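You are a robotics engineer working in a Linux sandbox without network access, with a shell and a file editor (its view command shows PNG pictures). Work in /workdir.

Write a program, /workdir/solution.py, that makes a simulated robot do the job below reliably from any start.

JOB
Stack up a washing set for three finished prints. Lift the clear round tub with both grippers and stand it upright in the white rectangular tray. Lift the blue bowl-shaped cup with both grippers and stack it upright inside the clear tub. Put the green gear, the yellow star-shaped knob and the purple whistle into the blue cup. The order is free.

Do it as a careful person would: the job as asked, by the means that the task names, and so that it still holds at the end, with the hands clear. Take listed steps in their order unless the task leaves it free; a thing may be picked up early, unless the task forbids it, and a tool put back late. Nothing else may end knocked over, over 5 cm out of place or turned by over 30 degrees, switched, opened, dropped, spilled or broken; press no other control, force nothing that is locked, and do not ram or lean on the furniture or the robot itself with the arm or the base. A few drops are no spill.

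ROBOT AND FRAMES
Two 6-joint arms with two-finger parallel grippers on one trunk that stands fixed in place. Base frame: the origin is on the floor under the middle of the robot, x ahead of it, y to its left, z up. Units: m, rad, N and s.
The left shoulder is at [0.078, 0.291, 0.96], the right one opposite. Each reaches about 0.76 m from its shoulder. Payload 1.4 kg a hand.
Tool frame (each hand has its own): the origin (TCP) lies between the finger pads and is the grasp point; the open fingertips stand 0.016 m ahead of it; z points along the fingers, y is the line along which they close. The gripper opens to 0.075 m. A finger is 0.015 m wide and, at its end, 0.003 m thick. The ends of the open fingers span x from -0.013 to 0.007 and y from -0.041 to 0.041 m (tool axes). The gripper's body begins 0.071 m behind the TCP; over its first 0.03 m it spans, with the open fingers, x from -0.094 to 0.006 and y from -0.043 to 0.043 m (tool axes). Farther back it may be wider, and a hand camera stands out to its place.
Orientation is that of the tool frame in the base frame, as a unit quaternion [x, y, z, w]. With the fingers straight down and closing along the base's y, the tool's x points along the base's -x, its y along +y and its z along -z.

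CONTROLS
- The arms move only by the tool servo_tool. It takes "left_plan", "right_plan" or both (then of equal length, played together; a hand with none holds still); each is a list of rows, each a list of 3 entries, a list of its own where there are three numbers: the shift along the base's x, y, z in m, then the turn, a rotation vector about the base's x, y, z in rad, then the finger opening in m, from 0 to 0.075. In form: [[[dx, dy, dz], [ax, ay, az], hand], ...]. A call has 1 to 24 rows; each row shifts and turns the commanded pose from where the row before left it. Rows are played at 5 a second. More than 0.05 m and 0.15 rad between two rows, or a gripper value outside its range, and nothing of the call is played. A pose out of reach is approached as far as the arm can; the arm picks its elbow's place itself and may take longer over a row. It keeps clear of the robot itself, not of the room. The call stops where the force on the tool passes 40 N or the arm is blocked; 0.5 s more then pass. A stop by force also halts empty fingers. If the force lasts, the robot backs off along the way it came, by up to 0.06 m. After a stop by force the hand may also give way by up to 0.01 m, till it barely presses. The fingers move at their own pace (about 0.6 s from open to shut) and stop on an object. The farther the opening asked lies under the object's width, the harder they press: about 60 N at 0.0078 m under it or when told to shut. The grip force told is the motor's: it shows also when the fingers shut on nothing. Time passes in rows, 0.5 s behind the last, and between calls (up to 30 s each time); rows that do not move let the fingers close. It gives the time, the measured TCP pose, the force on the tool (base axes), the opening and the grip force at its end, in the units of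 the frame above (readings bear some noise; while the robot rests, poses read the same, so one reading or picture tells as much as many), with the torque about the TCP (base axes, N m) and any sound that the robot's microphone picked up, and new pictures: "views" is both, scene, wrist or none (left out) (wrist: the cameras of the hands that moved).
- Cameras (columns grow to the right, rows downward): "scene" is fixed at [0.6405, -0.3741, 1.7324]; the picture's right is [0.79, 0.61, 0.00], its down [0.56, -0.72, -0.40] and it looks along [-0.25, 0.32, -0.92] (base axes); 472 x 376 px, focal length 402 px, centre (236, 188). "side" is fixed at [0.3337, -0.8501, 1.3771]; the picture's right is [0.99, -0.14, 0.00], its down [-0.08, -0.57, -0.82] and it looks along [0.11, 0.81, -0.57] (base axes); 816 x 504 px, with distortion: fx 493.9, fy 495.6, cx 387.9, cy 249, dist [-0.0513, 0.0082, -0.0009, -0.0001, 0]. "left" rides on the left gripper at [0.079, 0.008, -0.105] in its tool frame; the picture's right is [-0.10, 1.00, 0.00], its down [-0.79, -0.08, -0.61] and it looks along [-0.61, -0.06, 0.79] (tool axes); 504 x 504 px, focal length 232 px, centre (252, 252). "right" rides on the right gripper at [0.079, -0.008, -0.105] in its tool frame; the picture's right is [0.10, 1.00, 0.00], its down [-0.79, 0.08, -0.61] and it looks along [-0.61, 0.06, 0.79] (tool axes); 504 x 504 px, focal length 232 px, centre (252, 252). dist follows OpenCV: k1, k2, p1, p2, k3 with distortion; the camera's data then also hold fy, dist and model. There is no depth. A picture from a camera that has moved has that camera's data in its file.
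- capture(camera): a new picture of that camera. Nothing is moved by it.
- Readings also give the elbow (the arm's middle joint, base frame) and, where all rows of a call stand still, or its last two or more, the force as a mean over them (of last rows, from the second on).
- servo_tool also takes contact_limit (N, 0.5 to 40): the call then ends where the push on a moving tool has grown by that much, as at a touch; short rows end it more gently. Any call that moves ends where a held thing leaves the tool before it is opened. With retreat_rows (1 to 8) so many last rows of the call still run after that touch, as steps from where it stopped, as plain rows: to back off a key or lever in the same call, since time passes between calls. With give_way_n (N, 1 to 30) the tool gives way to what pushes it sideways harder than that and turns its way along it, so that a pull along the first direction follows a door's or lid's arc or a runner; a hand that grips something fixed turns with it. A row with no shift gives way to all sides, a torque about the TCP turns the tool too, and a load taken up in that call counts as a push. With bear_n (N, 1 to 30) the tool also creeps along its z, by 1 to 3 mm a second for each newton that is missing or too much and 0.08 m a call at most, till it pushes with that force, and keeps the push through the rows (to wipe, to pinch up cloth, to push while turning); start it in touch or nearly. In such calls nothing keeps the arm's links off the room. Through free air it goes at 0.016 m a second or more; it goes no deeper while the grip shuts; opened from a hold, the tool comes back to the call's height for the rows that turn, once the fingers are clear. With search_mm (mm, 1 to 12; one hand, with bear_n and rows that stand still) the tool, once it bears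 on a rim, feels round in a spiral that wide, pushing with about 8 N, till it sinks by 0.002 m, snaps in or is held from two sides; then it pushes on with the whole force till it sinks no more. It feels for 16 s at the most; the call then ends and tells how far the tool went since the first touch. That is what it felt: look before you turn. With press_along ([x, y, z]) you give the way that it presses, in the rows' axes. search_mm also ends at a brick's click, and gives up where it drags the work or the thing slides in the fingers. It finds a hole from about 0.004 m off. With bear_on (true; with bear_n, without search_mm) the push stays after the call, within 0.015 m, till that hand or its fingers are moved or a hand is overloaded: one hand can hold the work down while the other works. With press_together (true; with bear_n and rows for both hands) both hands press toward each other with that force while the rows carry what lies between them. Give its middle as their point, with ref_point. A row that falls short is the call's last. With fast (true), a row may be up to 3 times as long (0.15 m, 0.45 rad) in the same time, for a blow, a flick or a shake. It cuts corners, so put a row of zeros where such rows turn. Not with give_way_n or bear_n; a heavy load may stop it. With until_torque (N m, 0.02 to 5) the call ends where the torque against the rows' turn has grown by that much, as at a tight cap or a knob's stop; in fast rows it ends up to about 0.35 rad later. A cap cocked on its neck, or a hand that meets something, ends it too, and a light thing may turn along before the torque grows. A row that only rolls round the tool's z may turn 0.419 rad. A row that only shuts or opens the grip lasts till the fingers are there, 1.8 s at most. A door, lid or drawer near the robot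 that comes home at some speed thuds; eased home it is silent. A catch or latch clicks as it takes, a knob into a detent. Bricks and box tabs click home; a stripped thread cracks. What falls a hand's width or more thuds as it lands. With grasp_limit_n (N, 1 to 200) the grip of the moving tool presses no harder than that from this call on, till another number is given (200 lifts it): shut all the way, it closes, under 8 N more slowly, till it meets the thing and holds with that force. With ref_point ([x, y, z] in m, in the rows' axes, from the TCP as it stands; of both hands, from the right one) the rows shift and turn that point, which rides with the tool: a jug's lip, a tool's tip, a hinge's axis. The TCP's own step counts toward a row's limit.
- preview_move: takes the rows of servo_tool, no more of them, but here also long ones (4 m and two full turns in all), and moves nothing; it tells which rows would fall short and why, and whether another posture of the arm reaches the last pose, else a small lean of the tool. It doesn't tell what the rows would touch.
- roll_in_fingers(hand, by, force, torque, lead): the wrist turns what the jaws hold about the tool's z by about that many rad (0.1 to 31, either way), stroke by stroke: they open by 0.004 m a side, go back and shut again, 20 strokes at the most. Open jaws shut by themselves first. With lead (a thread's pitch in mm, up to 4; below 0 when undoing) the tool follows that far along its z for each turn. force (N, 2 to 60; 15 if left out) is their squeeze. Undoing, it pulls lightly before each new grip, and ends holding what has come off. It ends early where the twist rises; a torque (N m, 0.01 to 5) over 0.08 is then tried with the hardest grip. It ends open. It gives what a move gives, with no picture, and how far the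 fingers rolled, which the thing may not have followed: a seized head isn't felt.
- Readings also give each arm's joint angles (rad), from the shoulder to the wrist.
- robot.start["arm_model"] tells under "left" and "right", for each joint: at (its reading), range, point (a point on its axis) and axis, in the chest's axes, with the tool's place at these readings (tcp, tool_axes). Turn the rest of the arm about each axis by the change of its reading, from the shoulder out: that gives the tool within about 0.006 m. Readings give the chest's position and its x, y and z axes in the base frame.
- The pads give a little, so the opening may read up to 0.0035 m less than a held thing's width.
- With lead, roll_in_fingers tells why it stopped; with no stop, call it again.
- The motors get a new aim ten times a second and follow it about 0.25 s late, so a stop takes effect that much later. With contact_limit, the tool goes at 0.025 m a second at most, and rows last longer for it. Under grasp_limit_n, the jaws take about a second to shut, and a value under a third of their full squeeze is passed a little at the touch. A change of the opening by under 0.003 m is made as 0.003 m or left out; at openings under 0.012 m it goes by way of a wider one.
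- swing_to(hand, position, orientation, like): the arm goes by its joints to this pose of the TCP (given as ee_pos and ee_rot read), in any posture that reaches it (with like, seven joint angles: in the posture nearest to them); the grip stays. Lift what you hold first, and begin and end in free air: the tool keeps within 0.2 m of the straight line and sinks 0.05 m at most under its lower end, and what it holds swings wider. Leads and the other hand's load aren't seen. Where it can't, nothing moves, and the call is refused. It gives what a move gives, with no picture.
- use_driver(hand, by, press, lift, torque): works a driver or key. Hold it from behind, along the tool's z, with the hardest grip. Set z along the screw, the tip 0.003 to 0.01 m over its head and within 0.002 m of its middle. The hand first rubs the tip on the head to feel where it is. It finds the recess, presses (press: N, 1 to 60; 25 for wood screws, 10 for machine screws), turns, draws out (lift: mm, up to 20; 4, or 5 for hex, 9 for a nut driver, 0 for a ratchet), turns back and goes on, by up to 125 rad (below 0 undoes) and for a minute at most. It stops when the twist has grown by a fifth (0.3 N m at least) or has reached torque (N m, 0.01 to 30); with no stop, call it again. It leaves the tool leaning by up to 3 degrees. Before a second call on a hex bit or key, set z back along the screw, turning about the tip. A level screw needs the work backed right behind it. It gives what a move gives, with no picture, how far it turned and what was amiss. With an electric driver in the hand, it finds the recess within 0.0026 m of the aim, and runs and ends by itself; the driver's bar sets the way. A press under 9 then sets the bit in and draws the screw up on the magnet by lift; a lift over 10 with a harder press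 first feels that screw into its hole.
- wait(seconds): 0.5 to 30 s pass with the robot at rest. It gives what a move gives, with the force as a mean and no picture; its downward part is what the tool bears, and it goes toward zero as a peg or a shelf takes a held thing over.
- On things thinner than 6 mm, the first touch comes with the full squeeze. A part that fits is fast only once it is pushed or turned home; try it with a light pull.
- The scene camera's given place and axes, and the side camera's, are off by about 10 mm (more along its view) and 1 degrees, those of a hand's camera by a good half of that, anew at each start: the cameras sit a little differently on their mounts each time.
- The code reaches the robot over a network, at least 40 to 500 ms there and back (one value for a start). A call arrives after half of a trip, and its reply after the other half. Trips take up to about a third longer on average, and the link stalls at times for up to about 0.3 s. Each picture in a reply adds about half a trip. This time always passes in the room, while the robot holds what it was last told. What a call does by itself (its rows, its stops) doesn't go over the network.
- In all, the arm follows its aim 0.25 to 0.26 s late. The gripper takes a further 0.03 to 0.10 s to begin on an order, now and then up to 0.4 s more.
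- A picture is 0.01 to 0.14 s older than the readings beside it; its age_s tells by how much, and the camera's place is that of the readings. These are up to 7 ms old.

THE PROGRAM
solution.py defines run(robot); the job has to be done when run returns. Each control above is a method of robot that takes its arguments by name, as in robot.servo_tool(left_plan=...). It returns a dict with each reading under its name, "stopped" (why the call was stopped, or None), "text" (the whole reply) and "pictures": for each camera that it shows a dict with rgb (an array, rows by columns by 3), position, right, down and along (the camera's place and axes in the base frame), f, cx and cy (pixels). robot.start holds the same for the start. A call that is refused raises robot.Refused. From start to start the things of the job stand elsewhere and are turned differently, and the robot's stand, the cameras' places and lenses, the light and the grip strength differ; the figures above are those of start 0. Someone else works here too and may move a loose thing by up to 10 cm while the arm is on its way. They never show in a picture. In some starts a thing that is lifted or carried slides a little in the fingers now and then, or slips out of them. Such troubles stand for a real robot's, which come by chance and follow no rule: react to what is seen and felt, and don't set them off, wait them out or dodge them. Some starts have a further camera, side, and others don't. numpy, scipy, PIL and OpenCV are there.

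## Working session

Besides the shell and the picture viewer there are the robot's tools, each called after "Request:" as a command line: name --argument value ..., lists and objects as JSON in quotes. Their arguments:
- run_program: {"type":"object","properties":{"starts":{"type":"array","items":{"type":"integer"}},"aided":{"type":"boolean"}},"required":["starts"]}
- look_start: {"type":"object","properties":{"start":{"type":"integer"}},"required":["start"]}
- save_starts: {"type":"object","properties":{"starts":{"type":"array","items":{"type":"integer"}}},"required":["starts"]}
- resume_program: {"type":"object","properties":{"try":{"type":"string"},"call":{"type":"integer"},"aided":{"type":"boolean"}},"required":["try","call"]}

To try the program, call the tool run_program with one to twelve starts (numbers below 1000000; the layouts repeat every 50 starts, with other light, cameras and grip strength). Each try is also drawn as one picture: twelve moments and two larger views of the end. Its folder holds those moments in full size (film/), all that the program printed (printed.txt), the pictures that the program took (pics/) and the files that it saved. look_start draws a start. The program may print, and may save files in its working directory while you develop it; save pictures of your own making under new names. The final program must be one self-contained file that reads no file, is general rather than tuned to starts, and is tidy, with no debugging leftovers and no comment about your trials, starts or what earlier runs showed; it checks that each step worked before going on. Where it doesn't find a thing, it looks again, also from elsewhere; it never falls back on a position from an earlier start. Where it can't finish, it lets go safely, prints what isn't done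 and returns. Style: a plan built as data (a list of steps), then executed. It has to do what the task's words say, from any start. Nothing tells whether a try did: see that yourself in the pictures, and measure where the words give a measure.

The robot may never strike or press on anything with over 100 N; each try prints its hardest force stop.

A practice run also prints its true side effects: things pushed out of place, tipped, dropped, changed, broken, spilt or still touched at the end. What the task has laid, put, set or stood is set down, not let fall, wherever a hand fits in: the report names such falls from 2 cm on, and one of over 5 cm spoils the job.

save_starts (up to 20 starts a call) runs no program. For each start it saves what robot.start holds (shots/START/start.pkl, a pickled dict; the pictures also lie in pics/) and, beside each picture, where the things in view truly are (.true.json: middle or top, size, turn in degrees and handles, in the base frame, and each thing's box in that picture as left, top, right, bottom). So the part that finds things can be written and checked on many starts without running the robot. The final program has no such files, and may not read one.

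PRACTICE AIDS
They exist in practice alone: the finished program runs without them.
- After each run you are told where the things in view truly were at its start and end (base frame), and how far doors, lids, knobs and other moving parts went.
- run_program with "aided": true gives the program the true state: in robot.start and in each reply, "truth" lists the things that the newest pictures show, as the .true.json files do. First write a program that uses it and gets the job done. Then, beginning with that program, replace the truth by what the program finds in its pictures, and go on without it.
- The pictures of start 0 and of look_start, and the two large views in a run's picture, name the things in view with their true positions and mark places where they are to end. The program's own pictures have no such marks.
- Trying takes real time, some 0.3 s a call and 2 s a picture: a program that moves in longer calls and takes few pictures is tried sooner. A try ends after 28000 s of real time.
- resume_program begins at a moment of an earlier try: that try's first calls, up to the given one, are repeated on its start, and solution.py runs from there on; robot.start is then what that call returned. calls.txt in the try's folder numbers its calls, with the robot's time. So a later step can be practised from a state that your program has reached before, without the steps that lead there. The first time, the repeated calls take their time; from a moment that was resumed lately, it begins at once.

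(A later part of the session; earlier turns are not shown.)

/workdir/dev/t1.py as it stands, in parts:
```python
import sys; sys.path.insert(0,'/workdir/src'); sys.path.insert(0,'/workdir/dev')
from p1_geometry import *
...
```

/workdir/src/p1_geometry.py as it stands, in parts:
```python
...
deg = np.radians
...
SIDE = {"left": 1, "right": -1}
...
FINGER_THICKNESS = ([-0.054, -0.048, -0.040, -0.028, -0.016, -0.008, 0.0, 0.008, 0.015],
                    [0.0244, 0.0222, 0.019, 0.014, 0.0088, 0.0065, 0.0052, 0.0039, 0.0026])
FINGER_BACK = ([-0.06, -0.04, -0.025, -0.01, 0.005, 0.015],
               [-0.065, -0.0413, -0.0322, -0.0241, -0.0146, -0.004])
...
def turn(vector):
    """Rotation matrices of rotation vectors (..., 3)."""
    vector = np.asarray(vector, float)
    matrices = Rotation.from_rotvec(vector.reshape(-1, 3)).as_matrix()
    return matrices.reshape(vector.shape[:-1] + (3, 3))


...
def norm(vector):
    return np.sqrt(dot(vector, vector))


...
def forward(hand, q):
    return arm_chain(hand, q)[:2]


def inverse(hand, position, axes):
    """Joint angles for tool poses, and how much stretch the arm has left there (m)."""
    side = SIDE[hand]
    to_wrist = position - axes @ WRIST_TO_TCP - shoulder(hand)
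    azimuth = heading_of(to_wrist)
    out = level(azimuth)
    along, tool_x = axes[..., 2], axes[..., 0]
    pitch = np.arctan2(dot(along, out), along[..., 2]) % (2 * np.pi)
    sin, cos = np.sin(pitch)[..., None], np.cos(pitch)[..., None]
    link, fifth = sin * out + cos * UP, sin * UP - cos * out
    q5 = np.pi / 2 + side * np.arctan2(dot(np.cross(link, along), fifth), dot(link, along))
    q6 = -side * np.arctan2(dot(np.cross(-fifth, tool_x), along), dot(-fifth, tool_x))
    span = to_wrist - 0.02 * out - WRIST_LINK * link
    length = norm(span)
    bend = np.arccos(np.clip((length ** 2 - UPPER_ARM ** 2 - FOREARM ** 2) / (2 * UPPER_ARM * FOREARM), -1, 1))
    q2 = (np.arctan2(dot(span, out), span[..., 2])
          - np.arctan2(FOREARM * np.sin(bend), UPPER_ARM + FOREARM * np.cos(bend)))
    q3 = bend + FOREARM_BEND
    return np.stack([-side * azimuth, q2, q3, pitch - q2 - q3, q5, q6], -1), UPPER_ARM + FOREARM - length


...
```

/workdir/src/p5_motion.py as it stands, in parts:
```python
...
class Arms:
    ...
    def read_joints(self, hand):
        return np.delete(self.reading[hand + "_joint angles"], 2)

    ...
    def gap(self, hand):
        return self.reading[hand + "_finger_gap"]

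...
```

View /workdir/v/a.png

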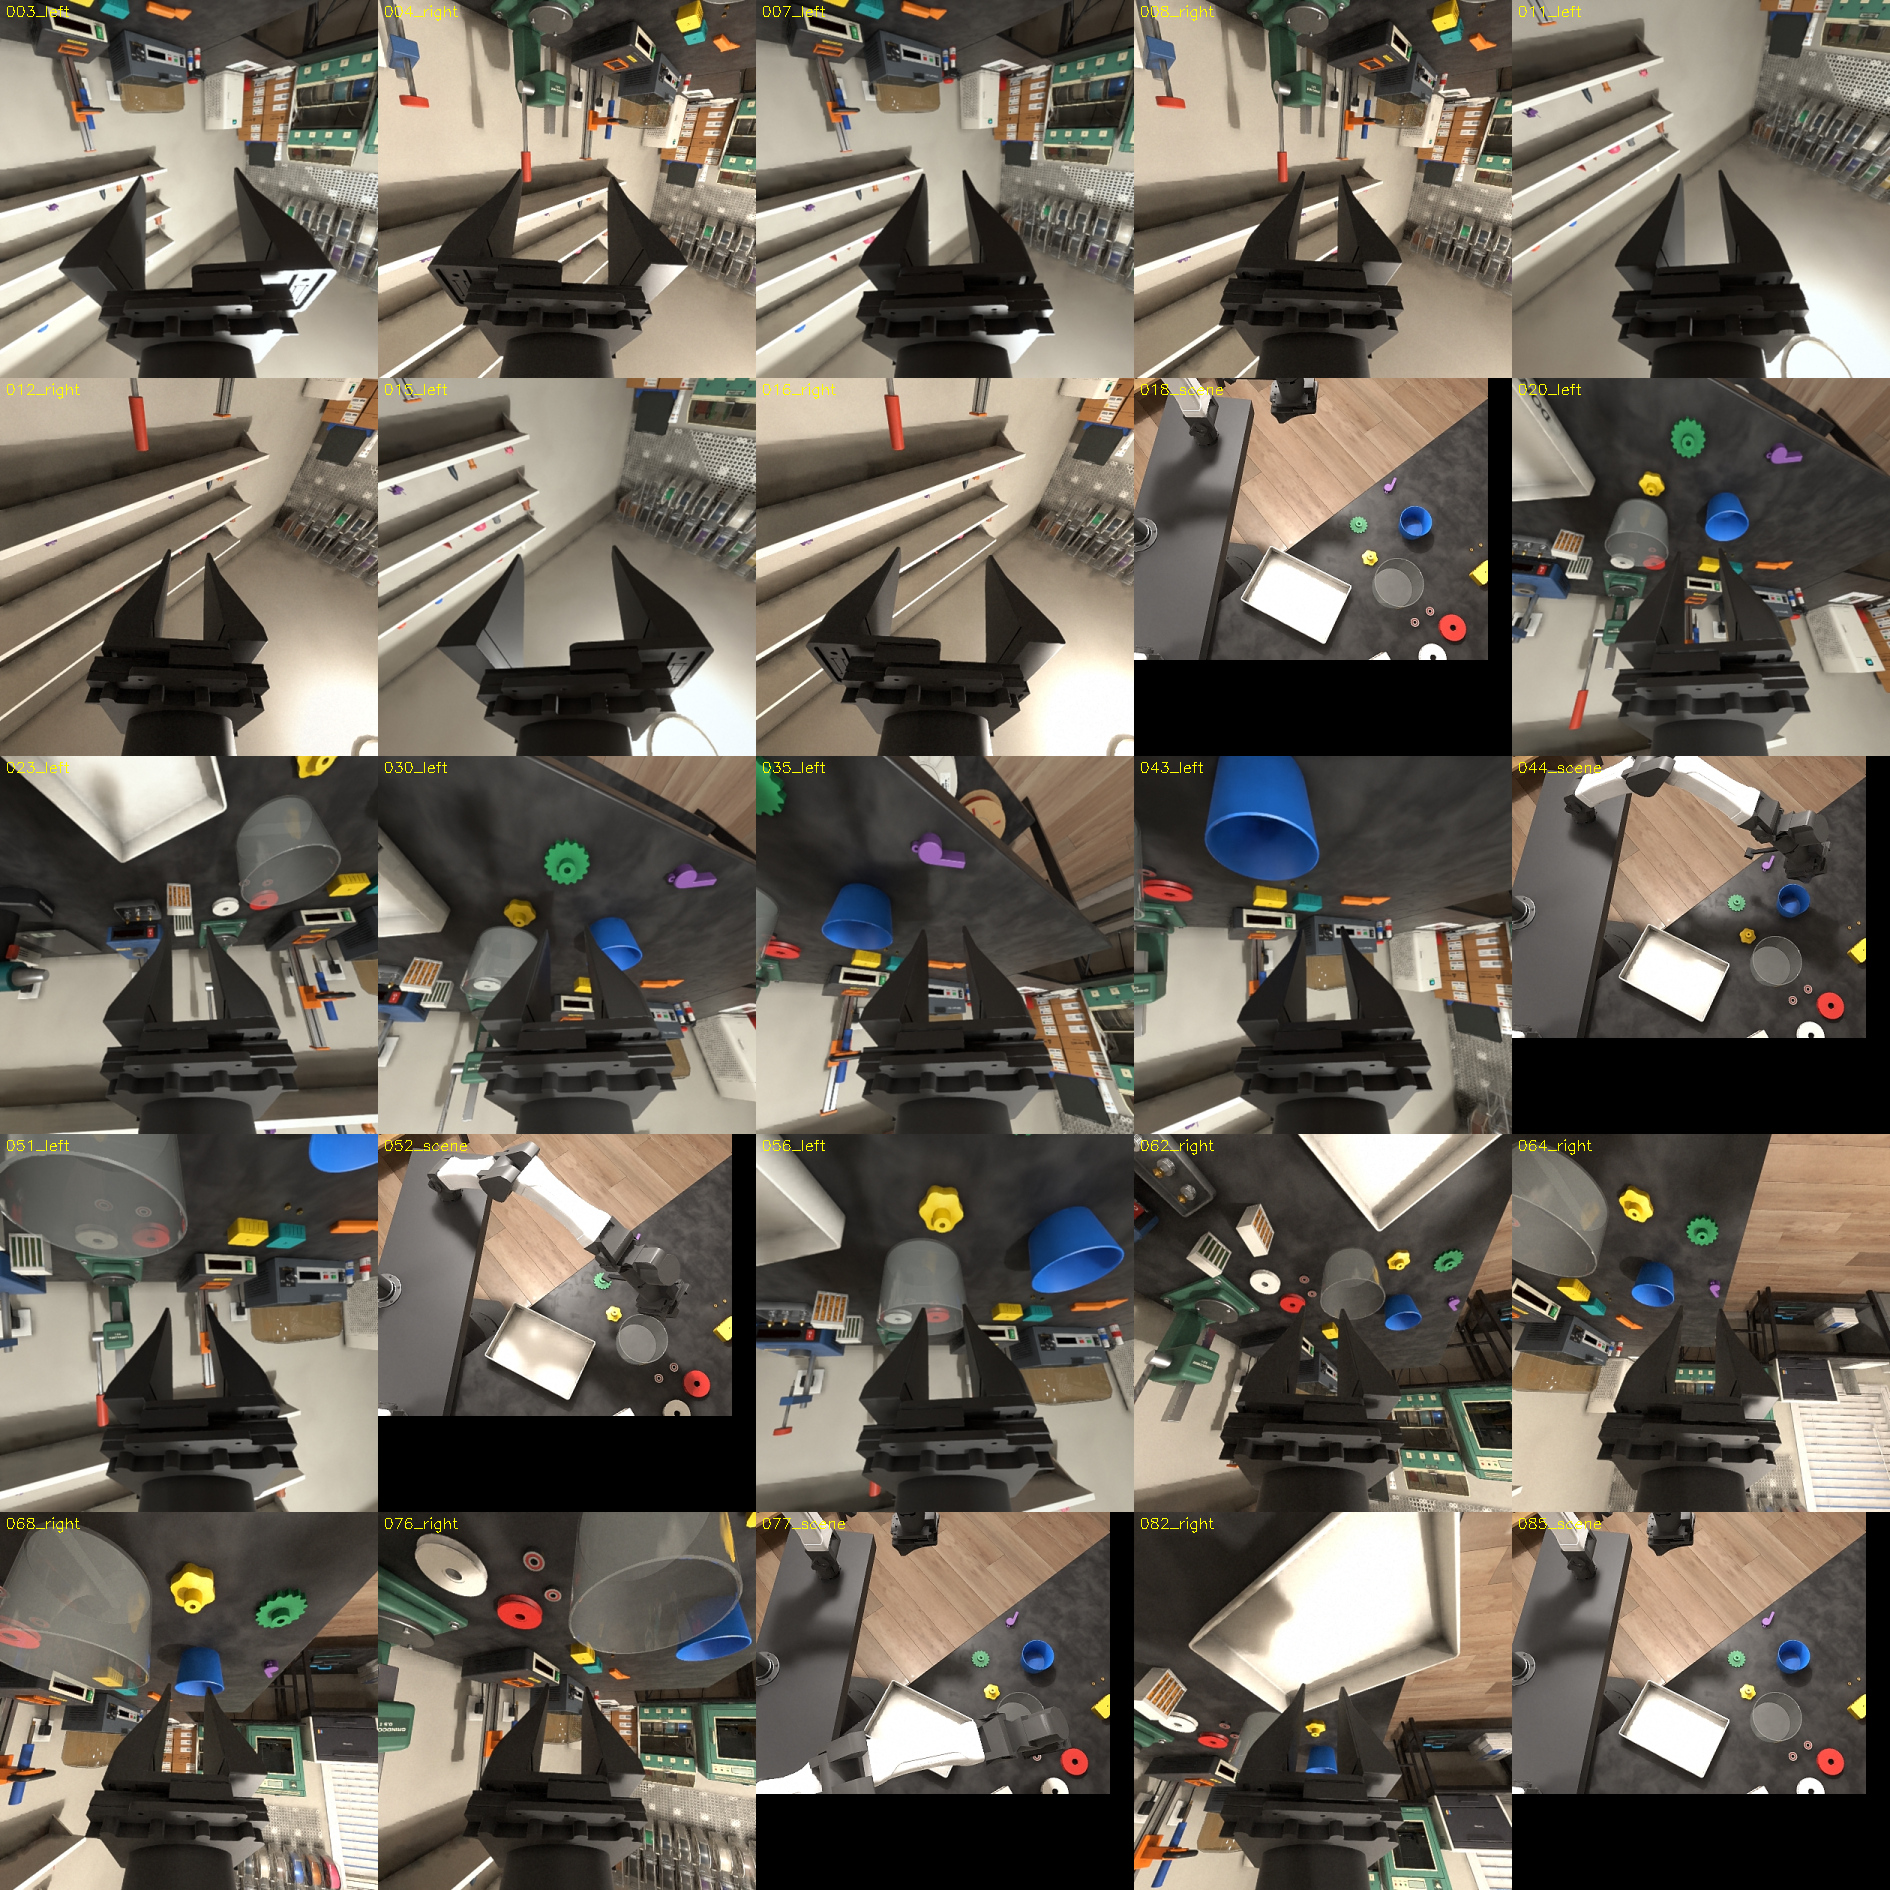

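```bash
cd /workdir && python - <<'EOF'
import pickle,numpy as np
log=pickle.load(open('runs/010_start7/log.pkl','rb'))
for i,(n,kw,r) in enumerate(log):
    t=[x for x in r.get('truth',[]) if x['name']=='wash tub' and 'centre' in x]
    if n.startswith('note:') and n!='note:line': print(n,end=' ')
    if t: print(i,n,r.get('time_s'),t[0]['centre'],end=' | ')
    if n=='servo_tool' and i>28: print('\n',i,r['time_s'],r['left_ee_pos'],r['right_ee_pos'],end=' ')
EOF
cat runs/007_start0/printed.txt | cut -c1-150; ls runs/007_start0
```

```text
0 start 0.0 [0.662, -0.12, 0.795] | 1 servo_tool 3.8 [0.662, -0.12, 0.795] | 2 servo_tool 5.4 [0.662, -0.12, 0.795] | note:fingers 4 capture None [0.662, -0.12, 0.795] | note:fingers 6 capture None [0.662, -0.12, 0.795] | 7 servo_tool 8.7 [0.662, -0.12, 0.795] | note:fingers 9 capture None [0.662, -0.12, 0.795] | note:fingers 11 capture None [0.662, -0.12, 0.795] | 12 servo_tool 12.5 [0.662, -0.12, 0.795] | 13 servo_tool 14.2 [0.662, -0.12, 0.795] | note:fingers 15 capture None [0.662, -0.12, 0.795] | note:fingers 17 capture None [0.662, -0.12, 0.795] | 18 servo_tool 17.3 [0.662, -0.12, 0.795] | note:fingers 20 capture None [0.662, -0.12, 0.795] | note:fingers 22 capture None [0.662, -0.12, 0.795] | 23 servo_tool 23.6 [0.662, -0.12, 0.795] | note:park 25 capture None [0.662, -0.12, 0.795] | 26 servo_tool 27.8 [0.662, -0.12, 0.795] | note:survey 28 capture None [0.662, -0.12, 0.795] | 29 servo_tool 31.4 [0.662, -0.12, 0.795] | 
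 29 31.4 [0.4596, -0.0813, 0.9493] [0.2788, -0.299, 0.9978] note:survey 31 capture None [0.662, -0.12, 0.795] | 32 servo_tool 34.0 [0.662, -0.12, 0.795] | 
 32 34.0 [0.5004, -0.0436, 0.9273] [0.2789, -0.299, 0.9979] 33 servo_tool 36.3 [0.662, -0.12, 0.795] | 
 33 36.3 [0.4987, -0.0462, 0.8612] [0.2789, -0.2991, 0.9979] 35 servo_tool 37.6 [0.662, -0.12, 0.795] | 
 35 37.6 [0.5009, -0.046, 0.8617] [0.279, -0.2991, 0.9979] 36 servo_tool 39.0 [0.662, -0.12, 0.795] | 
 36 39.0 [0.4987, -0.045, 0.8608] [0.279, -0.2991, 0.998] 37 servo_tool 40.4 [0.662, -0.12, 0.795] | 
 37 40.4 [0.4996, -0.0451, 0.8623] [0.279, -0.2991, 0.998] note:hover gear 39 capture None [0.662, -0.12, 0.795] | 40 servo_tool 43.0 [0.662, -0.12, 0.795] | 
 40 43.0 [0.5002, -0.0469, 0.9306] [0.2792, -0.2989, 0.9979] 41 servo_tool 45.7 [0.662, -0.12, 0.795] | 
 41 45.7 [0.4702, 0.1465, 0.9304] [0.2793, -0.2989, 0.998] 42 servo_tool 48.0 [0.662, -0.12, 0.795] | 
 42 48.0 [0.4703, 0.1453, 0.8613] [0.2793, -0.2989, 0.998] note:hover whistle 45 capture None [0.662, -0.12, 0.795] | 46 servo_tool 50.4 [0.662, -0.12, 0.795] | 
 46 50.4 [0.47, 0.1462, 0.9303] [0.2794, -0.2989, 0.998] 47 servo_tool 53.4 [0.662, -0.12, 0.795] | 
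 47 53.4 [0.6513, 0.2769, 0.9281] [0.2794, -0.2989, 0.9981] 48 servo_tool 55.6 [0.662, -0.12, 0.795] | 
 48 55.6 [0.6529, 0.2743, 0.882] [0.2794, -0.2989, 0.9981] 50 servo_tool 56.9 [0.662, -0.12, 0.795] | 
 50 56.9 [0.653, 0.2754, 0.8757] [0.2795, -0.2989, 0.9981] 51 servo_tool 58.2 [0.662, -0.12, 0.795] | 
 51 58.2 [0.6524, 0.2747, 0.8774] [0.2795, -0.2989, 0.9981] 52 servo_tool 59.6 [0.662, -0.12, 0.795] | 
 52 59.6 [0.6533, 0.2749, 0.8779] [0.2795, -0.2989, 0.9982] note:hover cup 54 capture None [0.662, -0.12, 0.795] | note:hover cup 56 capture None [0.662, -0.12, 0.795] | 57 servo_tool 62.9 [0.662, -0.12, 0.795] | 
 57 62.9 [0.6543, 0.2746, 0.9286] [0.2796, -0.2989, 0.9982] 58 servo_tool 67.6 [0.662, -0.12, 0.795] | 
 58 67.6 [0.5563, -0.1735, 0.9274] [0.2796, -0.299, 0.9982] 59 servo_tool 69.8 [0.642, -0.042, 0.795] | 
 59 69.8 [0.5573, -0.174, 0.8723] [0.2796, -0.2989, 0.9982] 61 servo_tool 71.1 [0.642, -0.042, 0.795] | 
 61 71.1 [0.5567, -0.1732, 0.8663] [0.2797, -0.2989, 0.9982] 62 servo_tool 72.5 [0.642, -0.042, 0.795] | 
 62 72.5 [0.5558, -0.1735, 0.8675] [0.2797, -0.2989, 0.9983] 63 servo_tool 73.9 [0.642, -0.042, 0.795] | 
 63 73.9 [0.5598, -0.1736, 0.8757] [0.2797, -0.299, 0.9983] note:hover knob 65 capture None [0.642, -0.042, 0.795] | 66 servo_tool 76.4 [0.642, -0.042, 0.795] | 
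 66 76.4 [0.5566, -0.1734, 0.9254] [0.2797, -0.2989, 0.9983] 67 servo_tool 82.2 [0.642, -0.042, 0.795] | 
 67 82.2 [0.2814, 0.301, 1.0014] [0.2797, -0.2991, 0.9984] 68 servo_tool 85.5 [0.642, -0.042, 0.795] | 
 68 85.5 [0.2813, 0.301, 1.0013] [0.5003, -0.1397, 0.9785] note:survey 70 capture None [0.642, -0.042, 0.795] | 71 servo_tool 89.2 [0.642, -0.042, 0.795] | 
 71 89.2 [0.2812, 0.3011, 1.0013] [0.4609, 0.0806, 0.9446] note:survey 73 capture None [0.642, -0.042, 0.795] | 74 servo_tool 93.1 [0.642, -0.042, 0.795] | 
 74 93.1 [0.2811, 0.3011, 1.0012] [0.5551, -0.1771, 0.9302] 75 servo_tool 95.5 [0.642, -0.042, 0.795] | 
 75 95.5 [0.281, 0.3012, 1.0012] [0.5545, -0.1741, 0.8648] 77 servo_tool 96.9 [0.642, -0.042, 0.795] | 
 77 96.9 [0.2809, 0.3012, 1.0012] [0.5555, -0.1751, 0.8645] 78 servo_tool 98.2 [0.642, -0.042, 0.795] | 
 78 98.2 [0.2809, 0.3012, 1.0012] [0.5565, -0.1744, 0.8708] note:hover knob 80 capture None [0.642, -0.042, 0.795] | 81 servo_tool 100.7 [0.642, -0.042, 0.795] | 
 81 100.7 [0.2812, 0.3011, 1.001] [0.5566, -0.1738, 0.9284] 82 servo_tool 103.0 [0.642, -0.042, 0.795] | 
 82 103.0 [0.2812, 0.3012, 1.001] [0.6658, -0.0975, 0.9292] 83 servo_tool 104.6 [0.642, -0.042, 0.795] | 
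 83 104.6 [0.2811, 0.3012, 1.001] [0.6656, -0.0978, 0.9077] 85 servo_tool 106.0 [0.642, -0.042, 0.795] | 
 85 106.0 [0.2811, 0.3012, 1.001] [0.665, -0.0972, 0.9076] 86 servo_tool 107.4 [0.642, -0.042, 0.795] | 
 86 107.4 [0.2811, 0.3012, 1.001] [0.6663, -0.097, 0.909] note:hover tub 88 capture None [0.642, -0.042, 0.795] | note:hover tub 90 capture None [0.642, -0.042, 0.795] | 91 servo_tool 110.3 [0.642, -0.042, 0.795] | 
 91 110.3 [0.281, 0.3012, 1.001] [0.6661, -0.0973, 0.9291] 92 servo_tool 113.5 [0.642, -0.042, 0.795] | 
 92 113.5 [0.2809, 0.3012, 1.001] [0.5646, -0.3266, 0.9282] 93 servo_tool 115.8 [0.642, -0.042, 0.795] | 
 93 115.8 [0.2809, 0.3013, 1.0009] [0.5629, -0.324, 0.8606] note:hover tray 96 capture None [0.642, -0.042, 0.795] | 97 servo_tool 118.5 [0.642, -0.042, 0.795] | 
 97 118.5 [0.2808, 0.3013, 1.0009] [0.5633, -0.3253, 0.9298] 98 servo_tool 122.2 [0.642, -0.042, 0.795] | 
 98 122.2 [0.2807, 0.3013, 1.0009] [0.2794, -0.2997, 1.0009] note:park 100 capture None [0.642, -0.042, 0.795] | start 0.0 [([0.573, 0.177, 0.78], 0), ([0.542, 0.003, 0.795], 0)] [(0.0749, 0.1, [-0.5, -0.4, -0.2]), (0.0749, 0.0, [-0.3, -0.1, -0.2])] None False
at 12.3 [([0.573, 0.177, 0.78], 0), ([0.542, 0.003, 0.795], 0)] [(0.0245, 0.1, [0.7, 0.4, -0.3]), (0.0749, 0.1, [0.3, 0.5, -0.3])] None False
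shut 15.4 [([0.571, 0.18, 0.781], 1), ([0.542, 0.003, 0.795], 0)] [(0.004, 20.0, [2.0, 0.0, -0.5]), (0.0749, 0.0, [-0.8, 0.5, 0.4])] None False
slid 18.5 [([0.526, 0.146, 0.782], 2), ([0.542, 0.003, 0.795], 0)] [(0.004, 20.4, [4.6, 0.3, 0.6]), (0.0749, 0.1, [-0.5, -0.3, -0.3])] None False
open 22.0 [([0.527, 0.146, 0.78], 0), ([0.542, 0.003, 0.795], 0)] [(0.0248, 0.0, [-0.1, 0.6, -3.0]), (0.0749, 0.1, [0.7, 0.2, -0.9])] None False
[np.float64(0.0964283961955581), np.float64(0.029082998747895106)]
at 36.5 [([0.527, 0.146, 0.78], 0), ([0.542, 0.003, 0.795], 0)] [(0.0248, 0.1, [-0.7, 0.0, -0.1]), (0.0252, 0.0, [-8.1, -5.7, 6.4])] None False
shut 39.6 [([0.527, 0.148, 0.78], 0), ([0.542, 0.003, 0.795], 0)] [(0.004, 21.0, [-2.6, -1.1, 0.0]), (0.0043, 21.8, [0.4, 2.2, 7.2])] None False
up 42.8 [([0.511, 0.149, 0.863], 11), ([0.542, 0.003, 0.795], 0)] [(0.0047, 20.2, [0.4, -2.2, -5.2]), (0.004, 18.7, [-0.9, 1.6, 0.3])] None False
over 46.9 [([0.552, 0.009, 0.871], 16), ([0.557, -0.077, 0.795], 0)] [(0.005, 21.5, [-3.5, 0.7, -2.7]), (0.004, 19.1, [3.6, 5.0, 2.9])] None False
over 46.9 [([0.552, 0.009, 0.871], 16), ([0.557, -0.077, 0.795], 0)] [(0.005, 21.5, [-3.5, 0.7, -2.7]), (0.004, 19.1, [3.6, 5.0, 2.9])] None False
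over 46.9 [([0.552, 0.009, 0.871], 16), ([0.557, -0.077, 0.795], 0)] [(0.005, 21.5, [-3.5, 0.7, -2.7]), (0.004, 19.1, [3.6, 5.0, 2.9])] None False
in 49.7 [([0.549, -0.002, 0.834], 11), ([0.559, -0.101, 0.795], 0)] [(0.0043, 17.2, [4.6, -3.3, -0.3]), (0.004, 19.6, [-0.2, 2.8, 3.2])] None False
dn 51.1 [([0.549, -0.002, 0.829], 11), ([0.559, -0.102, 0.795], 0)] [(0.0043, 17.2, [3.0, -2.9, -0.6]), (0.004, 19.4, [-0.2, 2.0, 4.4])] None False
dn 52.6 [([0.55, -0.002, 0.825], 11), ([0.56, -0.103, 0.795], 0)] [(0.0043, 17.6, [3.4, -4.3, -0.1]), (0.004, 18.7, [-1.1, 1.7, 3.8])] None False
dn 54.0 [([0.551, -0.002, 0.822], 10), ([0.56, -0.104, 0.795], 0)] [(0.0043, 17.5, [2.6, -2.0, -0.4]), (0.004, 18.2, [0.1, 2.8, 6.2])] None False
dn 55.4 [([0.553, -0.002, 0.82], 8), ([0.56, -0.104, 0.795], 0)] [(0.0043, 15.9, [2.0, -2.3, 0.4]), (0.0036, 18.0, [-0.9, 1.7, 5.8])] None False
dn 57.3 [([0.555, -0.002, 0.817], 5), ([0.56, -0.104, 0.795], 0)] [(0.004, 16.7, [2.1, -1.2, 0.7]), (0.0036, 17.5, [-3.2, 1.1, 6.7])] None False
dn 58.7 [([0.557, -0.002, 0.815], 4), ([0.561, -0.104, 0.796], 1)] [(0.0036, 16.7, [2.3, -2.1, 0.6]), (0.004, 18.0, [-2.7, 1.4, 8.1])] None False
dn 60.1 [([0.561, 0.0, 0.812], 4), ([0.563, -0.105, 0.796], 1)] [(0.0036, 15.8, [0.6, -0.6, 1.2]), (0.0036, 17.8, [-2.3, 1.2, 8.2])] None False
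dn 61.6 [([0.564, 0.001, 0.811], 3), ([0.564, -0.105, 0.797], 2)] [(0.0036, 15.5, [-0.3, -0.3, 1.7]), (0.004, 17.7, [-2.6, 1.5, 9.6])] None False
dn 63.5 [([0.568, 0.001, 0.808], 1), ([0.566, -0.104, 0.799], 4)] [(0.0032, 16.6, [-4.1, 2.8, 2.0]), (0.004, 19.1, [-4.1, 0.9, 9.9])] None False
open 65.9 [([0.576, 0.021, 0.78], 0), ([0.569, -0.112, 0.796], 1)] [(0.0047, 0.0, [2.9, -1.4, 0.5]), (0.0058, 0.1, [-2.2, 0.8, 9.1])] None False
out 69.3 [([0.576, 0.021, 0.78], 0), ([0.561, -0.119, 0.795], 0)] [(0.0047, 0.1, [0.0, 1.2, -2.4]), (0.0058, 0.0, [-3.8, -1.4, -2.7])] None False
calls.txt
film
film.png
pics
printed.txt
solution.py
```

View /workdir/runs/010_start7/film.png

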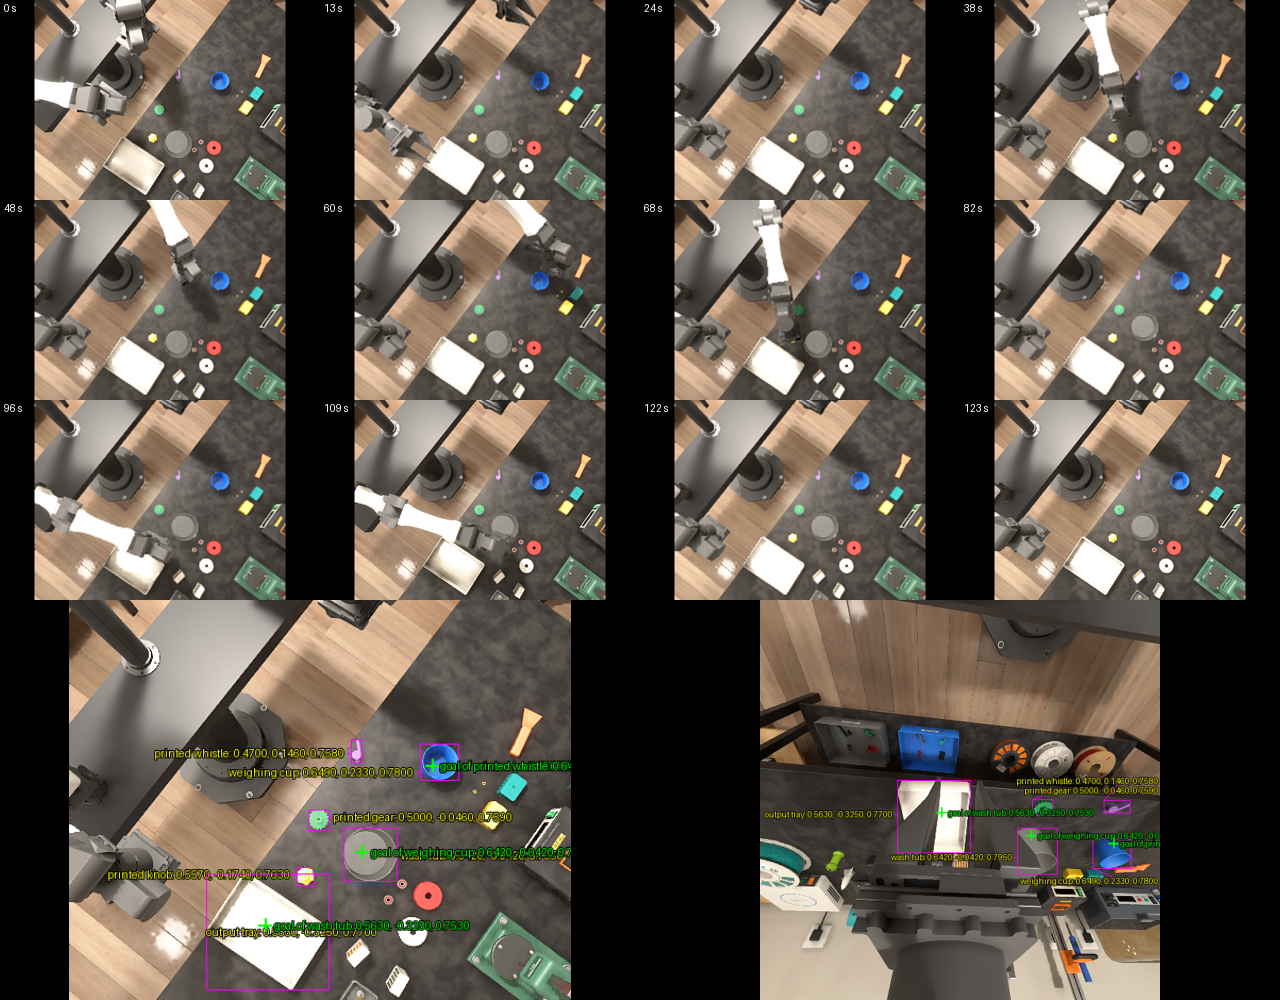

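```bash
cd /workdir && cat > dev/data.py <<'EOF'
import pickle,glob,cv2,numpy as np,os,re
NM={'cup':'weighing cup','gear':'printed gear','knob':'printed knob','whistle':'printed whistle','tub':'wash tub','tray':'output tray'}
def load(run):
    """pictures of a run: dicts with tag, cam, pic, reading, truth"""
    log=pickle.load(open(run+'/log.pkl','rb'))
    files=sorted(f for f in glob.glob(run+'/pics/*.png'))
    byc={}
    for f in files: byc.setdefault(re.search(r'_(\w+)\.png',os.path.basename(f)).group(1),[]).append(f)
    out=[];T={};tag='start';reading=log[0][2]
    for i,(n,kw,r) in enumerate(log):
        if n.startswith('note:'): tag=n[5:]; continue
        if 'left_ee_pos' in r: reading=r
        for t in r.get('truth',[]):
            if 'centre' in t: T[t['name']]=t
            elif t['name']=='done output tray' and 'output tray' not in [u['name'] for u in r['truth']]: T['output tray']=dict(centre=[*t['top'][:2],.77],yaw=t['yaw'],tilt=0)
        for c,p in r.get('pictures',{}).items():
            f=byc[c].pop(0)
            if c=='side': continue
            out.append(dict(tag=tag,cam=c,file=f,meta=p,reading=reading,i=i,truth={k:T[v] for k,v in NM.items() if v in T}))
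    return out
def pic(o): return dict(o['meta'],rgb=cv2.imread(o['file'])[:,:,::-1].copy())
DATA=sorted(glob.glob('/workdir/runs/009_*')+glob.glob('/workdir/runs/010_*'),key=lambda s:int(s.split('start')[1]))
EOF
cat > dev/fing2.py <<'EOF'
import sys; sys.path[:0]=['/workdir/dev','/workdir/src']
from data import *
from p1_geometry import *
from scipy.optimize import least_squares
from scipy.ndimage import map_coordinates
np.set_printoptions(precision=1,suppress=True,linewidth=170)
ZO=np.array(FINGER_THICKNESS[0]);ZB=np.array([-.04,-.025,-.01,0,.008,.015])
t0=np.array(FINGER_THICKNESS[1]);xb0=np.interp(ZB,*FINGER_BACK)
ims=[];K=0
for run in DATA:
    L=load(run)
    for h in SIDE:
        for o in L:
            if o['tag']=='fingers' and o['cam']==h:
                p=pic(o); r=o['reading']; P,R=forward(h,np.delete(r[h+'_joint angles'],2))
                Rc=Rotation.from_matrix(np.c_[p['right'],p['down'],p['along']]).as_matrix()
                g=cv2.GaussianBlur(cv2.cvtColor(p['rgb'],cv2.COLOR_RGB2GRAY).astype(np.float32),(0,0),.7)
                ims.append(dict(k=K,h=h,run=run,p=p,gap=r[h+'_finger_gap'],c=R.T@(p['position']-P),Rc=R.T@Rc,g=g))
        K+=1
for h in SIDE:
    c=np.array([i['c'] for i in ims if i['h']==h]); rr=Rotation.from_matrix([i['Rc'] for i in ims if i['h']==h]); m=rr.mean()
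    print(h,c.mean(0)*1000,c.std(0)*1000,np.degrees((rr*m.inv()).as_rotvec()).std(0),m.as_rotvec().round(4).tolist())
    for i in ims:
        if i['h']==h: i['c']=c.mean(0); i['Rc']=m.as_matrix()
print([(round(i['p']['f']),i['p']['cx'],i['p']['cy']) for i in ims[::8]])
def model(im,S,e):
    t=S[:9];xb=S[9:15]
    U=[];N=[]; Rc=turn(e[3:])@im['Rc']; p=im['p']
    def pr(P): v=(P-im['c']-e[:3])@Rc; return v[:,:2]/v[:,2:]*p['f']+[p['cx'],p['cy']]
    for s in(-1,1):
        z=np.linspace(.013,-.053,30); o=lambda z:np.c_[0*z+.006,s*(im['gap']/2+np.interp(z,ZO,t)),z]
        zb=np.linspace(.012,-.038,20); b=lambda z:np.c_[np.interp(z,ZB,xb),s*im['gap']/2+0*z,z]
        for f,zz,sg in((o,z,s),(b,zb,-s)):
            u=pr(f(zz)); d=pr(f(zz-.002))-pr(f(zz+.002)); n=np.c_[d[:,1],-d[:,0]]; n*=np.sign(n[:,:1])*sg/np.linalg.norm(n,axis=1)[:,None]; U+=[u];N+=[n]
        U+=[np.repeat(pr(np.array([[.005,s*(im['gap']/2+.001),.016]])),4,0)];N+=[np.array([[0,-1.]]*4)]
    return np.concatenate(U),np.concatenate(N)
S=np.r_[t0,xb0];S0=S.copy();E=np.zeros((K,6)); sd=np.r_[[.005]*3,[deg(.5)]*3]
for it,rng in enumerate((20,14,10,6,4,3,2,2,2)):
    for im in ims:
        u,n=model(im,S,E[im['k']]); s=np.arange(-rng,rng+.01,.25)
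        pp=u[:,None]+s[None,:,None]*n[:,None]-.5
        f=lambda q:map_coordinates(im['g'],[q[...,1],q[...,0]],order=1)
        a,b=f(pp+.75*n[:,None]),f(pp-.75*n[:,None]); gr=(a-b)/(f(pp-3*n[:,None])+20); k=gr.argmax(1)
        im['t']=(u+s[k,None]*n,n,gr.max(1)>.25)
    for _ in range(3):
        H=np.zeros((15+6*K,)*2);g=np.zeros(15+6*K); allr=[]
        for im in ims:
            t,n,w=im['t']; x=np.r_[S,E[im['k']]]
            f=lambda x:((model(im,x[:15],x[15:])[0]-t)*n).sum(1)
            r=f(x); J=np.array([(f(x+1e-6*d)-r)/1e-6 for d in np.eye(21)]).T
            W=w/(1+(r/max(.5,rng/5))**2)/1.5**2; ix=np.r_[:15,15+6*im['k']:21+6*im['k']]
            H[np.ix_(ix,ix)]+=J.T*W@J; g[ix]+=J.T@(W*r); im['q']=(np.mean(w&(abs(r)<.8)))
        pr=np.r_[[.003 if it>3 else 1e-5]*15,np.tile(sd,K)]**-2.
        d=-np.linalg.solve(H+np.diag(pr),g+pr*np.r_[S-S0,E.ravel()]); S=S+d[:15];E=E+d[15:].reshape(K,6)
print(S[:9]*1000,S[9:]*1000)
for k in range(K): print(DATA[k//2][-7:],k%2,E[k,:3]*1000,np.degrees(E[k,3:]),[round(i['q'],2) for i in ims if i['k']==k])
print(E.mean(0)[:3]*1000,np.degrees(E.mean(0)[3:]),E.std(0)[:3]*1000,np.degrees(E.std(0)[3:]))
EOF
python dev/fing2.py | sed 's/np.float64//g'
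```

```text
left [  79.2    7.8 -104.7] [0.3 0.5 0.4] [0.1 0.1 0.1] [-0.4965, -0.5475, 1.6015]
right [  78.9   -7.8 -104.6] [0.4 0.6 0.6] [0.1 0.1 0.1] [-0.5334, -0.484, 1.4151]
[(232, 252.0, 252.0), (232, 252.0, 252.0), (232, 252.0, 252.0), (232, 252.0, 252.0), (232, 252.0, 252.0), (232, 252.0, 252.0), (232, 252.0, 252.0), (232, 252.0, 252.0), (232, 252.0, 252.0), (232, 252.0, 252.0), (232, 252.0, 252.0), (232, 252.0, 252.0)]
[24.4 22.3 19.  14.   8.8  6.5  5.3  3.8  2.6] [-44.6 -33.3 -24.3 -17.6 -10.6  -4.2]
_start0 0 [ 8.8  5.8 -9. ] [ 0.1 -0.3 -0.4] [(0.94), (0.81), (0.86), (0.97)]
_start0 1 [-1.4 -2.2  3.5] [ 0.2 -0.1  0. ] [(0.87), (0.72), (0.77), (0.81)]
_start1 0 [ 6.7  1.9 -3.2] [ 0.1  0.2 -0.4] [(0.91), (0.77), (0.81), (0.94)]
_start1 1 [ 8.6  4.1 -3.8] [-0.1 -0.1 -0.6] [(0.94), (0.8), (0.81), (0.96)]
_start2 0 [-3.1  2.4 -1.2] [0.3 0.  0.3] [(0.93), (0.78), (0.86), (0.95)]
_start2 1 [-6.  -4.4 12.5] [-0.1  0.5 -0.1] [(0.77), (0.68), (0.77), (0.81)]
_start3 0 [1.5 1.5 0.1] [ 0.2 -0.1  0.4] [(0.89), (0.78), (0.76), (0.85)]
_start3 1 [ 5.7 -0.7 -3.9] [-0.1 -0.2 -0.3] [(0.88), (0.77), (0.8), (0.84)]
_start4 0 [ 1.3 -0.9  1.6] [ 0.1 -0.1  0.3] [(0.94), (0.79), (0.83), (0.96)]
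_start4 1 [-0.9 -2.2  1. ] [-0.2  0.1 -0.1] [(0.92), (0.81), (0.84), (0.91)]
_start5 0 [ 3.4  0.2 -5.9] [-0.3  0.1  0.4] [(0.89), (0.78), (0.83), (0.98)]
_start5 1 [-4.7  2.1 15. ] [ 0.2  0.5 -0.6] [(0.89), (0.76), (0.8), (0.95)]
_start6 0 [-6.   2.6  0.2] [-0.1 -0.5  0.1] [(0.86), (0.72), (0.85), (0.93)]
_start6 1 [-6.1 -3.6 -0.7] [ 0.3 -0.  -0.4] [(0.83), (0.79), (0.75), (0.83)]
_start7 0 [-10.4  -5.8   3.2] [ 0.5  0.4 -0.3] [(0.91), (0.76), (0.81), (0.95)]
_start7 1 [ 3.7  0.  -7.1] [-0.2 -0.  -0.1] [(0.91), (0.76), (0.81), (0.94)]
_start9 0 [ 1.5  6.  -3.7] [-0.2  0.3 -0.1] [(0.86), (0.76), (0.86), (0.87)]
_start9 1 [-0.6 -0.2 -6.9] [-0.2 -0.2  0.4] [(0.87), (0.76), (0.79), (0.9)]
start12 0 [-7.  -0.7  4.7] [ 0.2 -0.3  0. ] [(0.9), (0.78), (0.84), (0.95)]
start12 1 [-8.1  8.4  0.6] [-0.5  0.4  0.1] [(0.91), (0.68), (0.69), (0.83)]
start13 0 [ 7.7 -2.6 -4.1] [-0.   0.1  0.2] [(0.91), (0.76), (0.81), (0.97)]
start13 1 [ 0.9  1.6 -5.5] [-0.1  0.  -0.4] [(0.92), (0.76), (0.83), (0.92)]
start17 0 [-6.6  2.2  0.6] [-0.1 -0.6  0.2] [(0.91), (0.78), (0.82), (0.94)]
start17 1 [-3.3  8.8  3.9] [-0.  -0.1 -0.2] [(0.96), (0.77), (0.81), (0.97)]
[-0.6  1.  -0.3] [-0.   0.  -0.1] [5.5 3.7 5.6] [0.2 0.3 0.3]
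```

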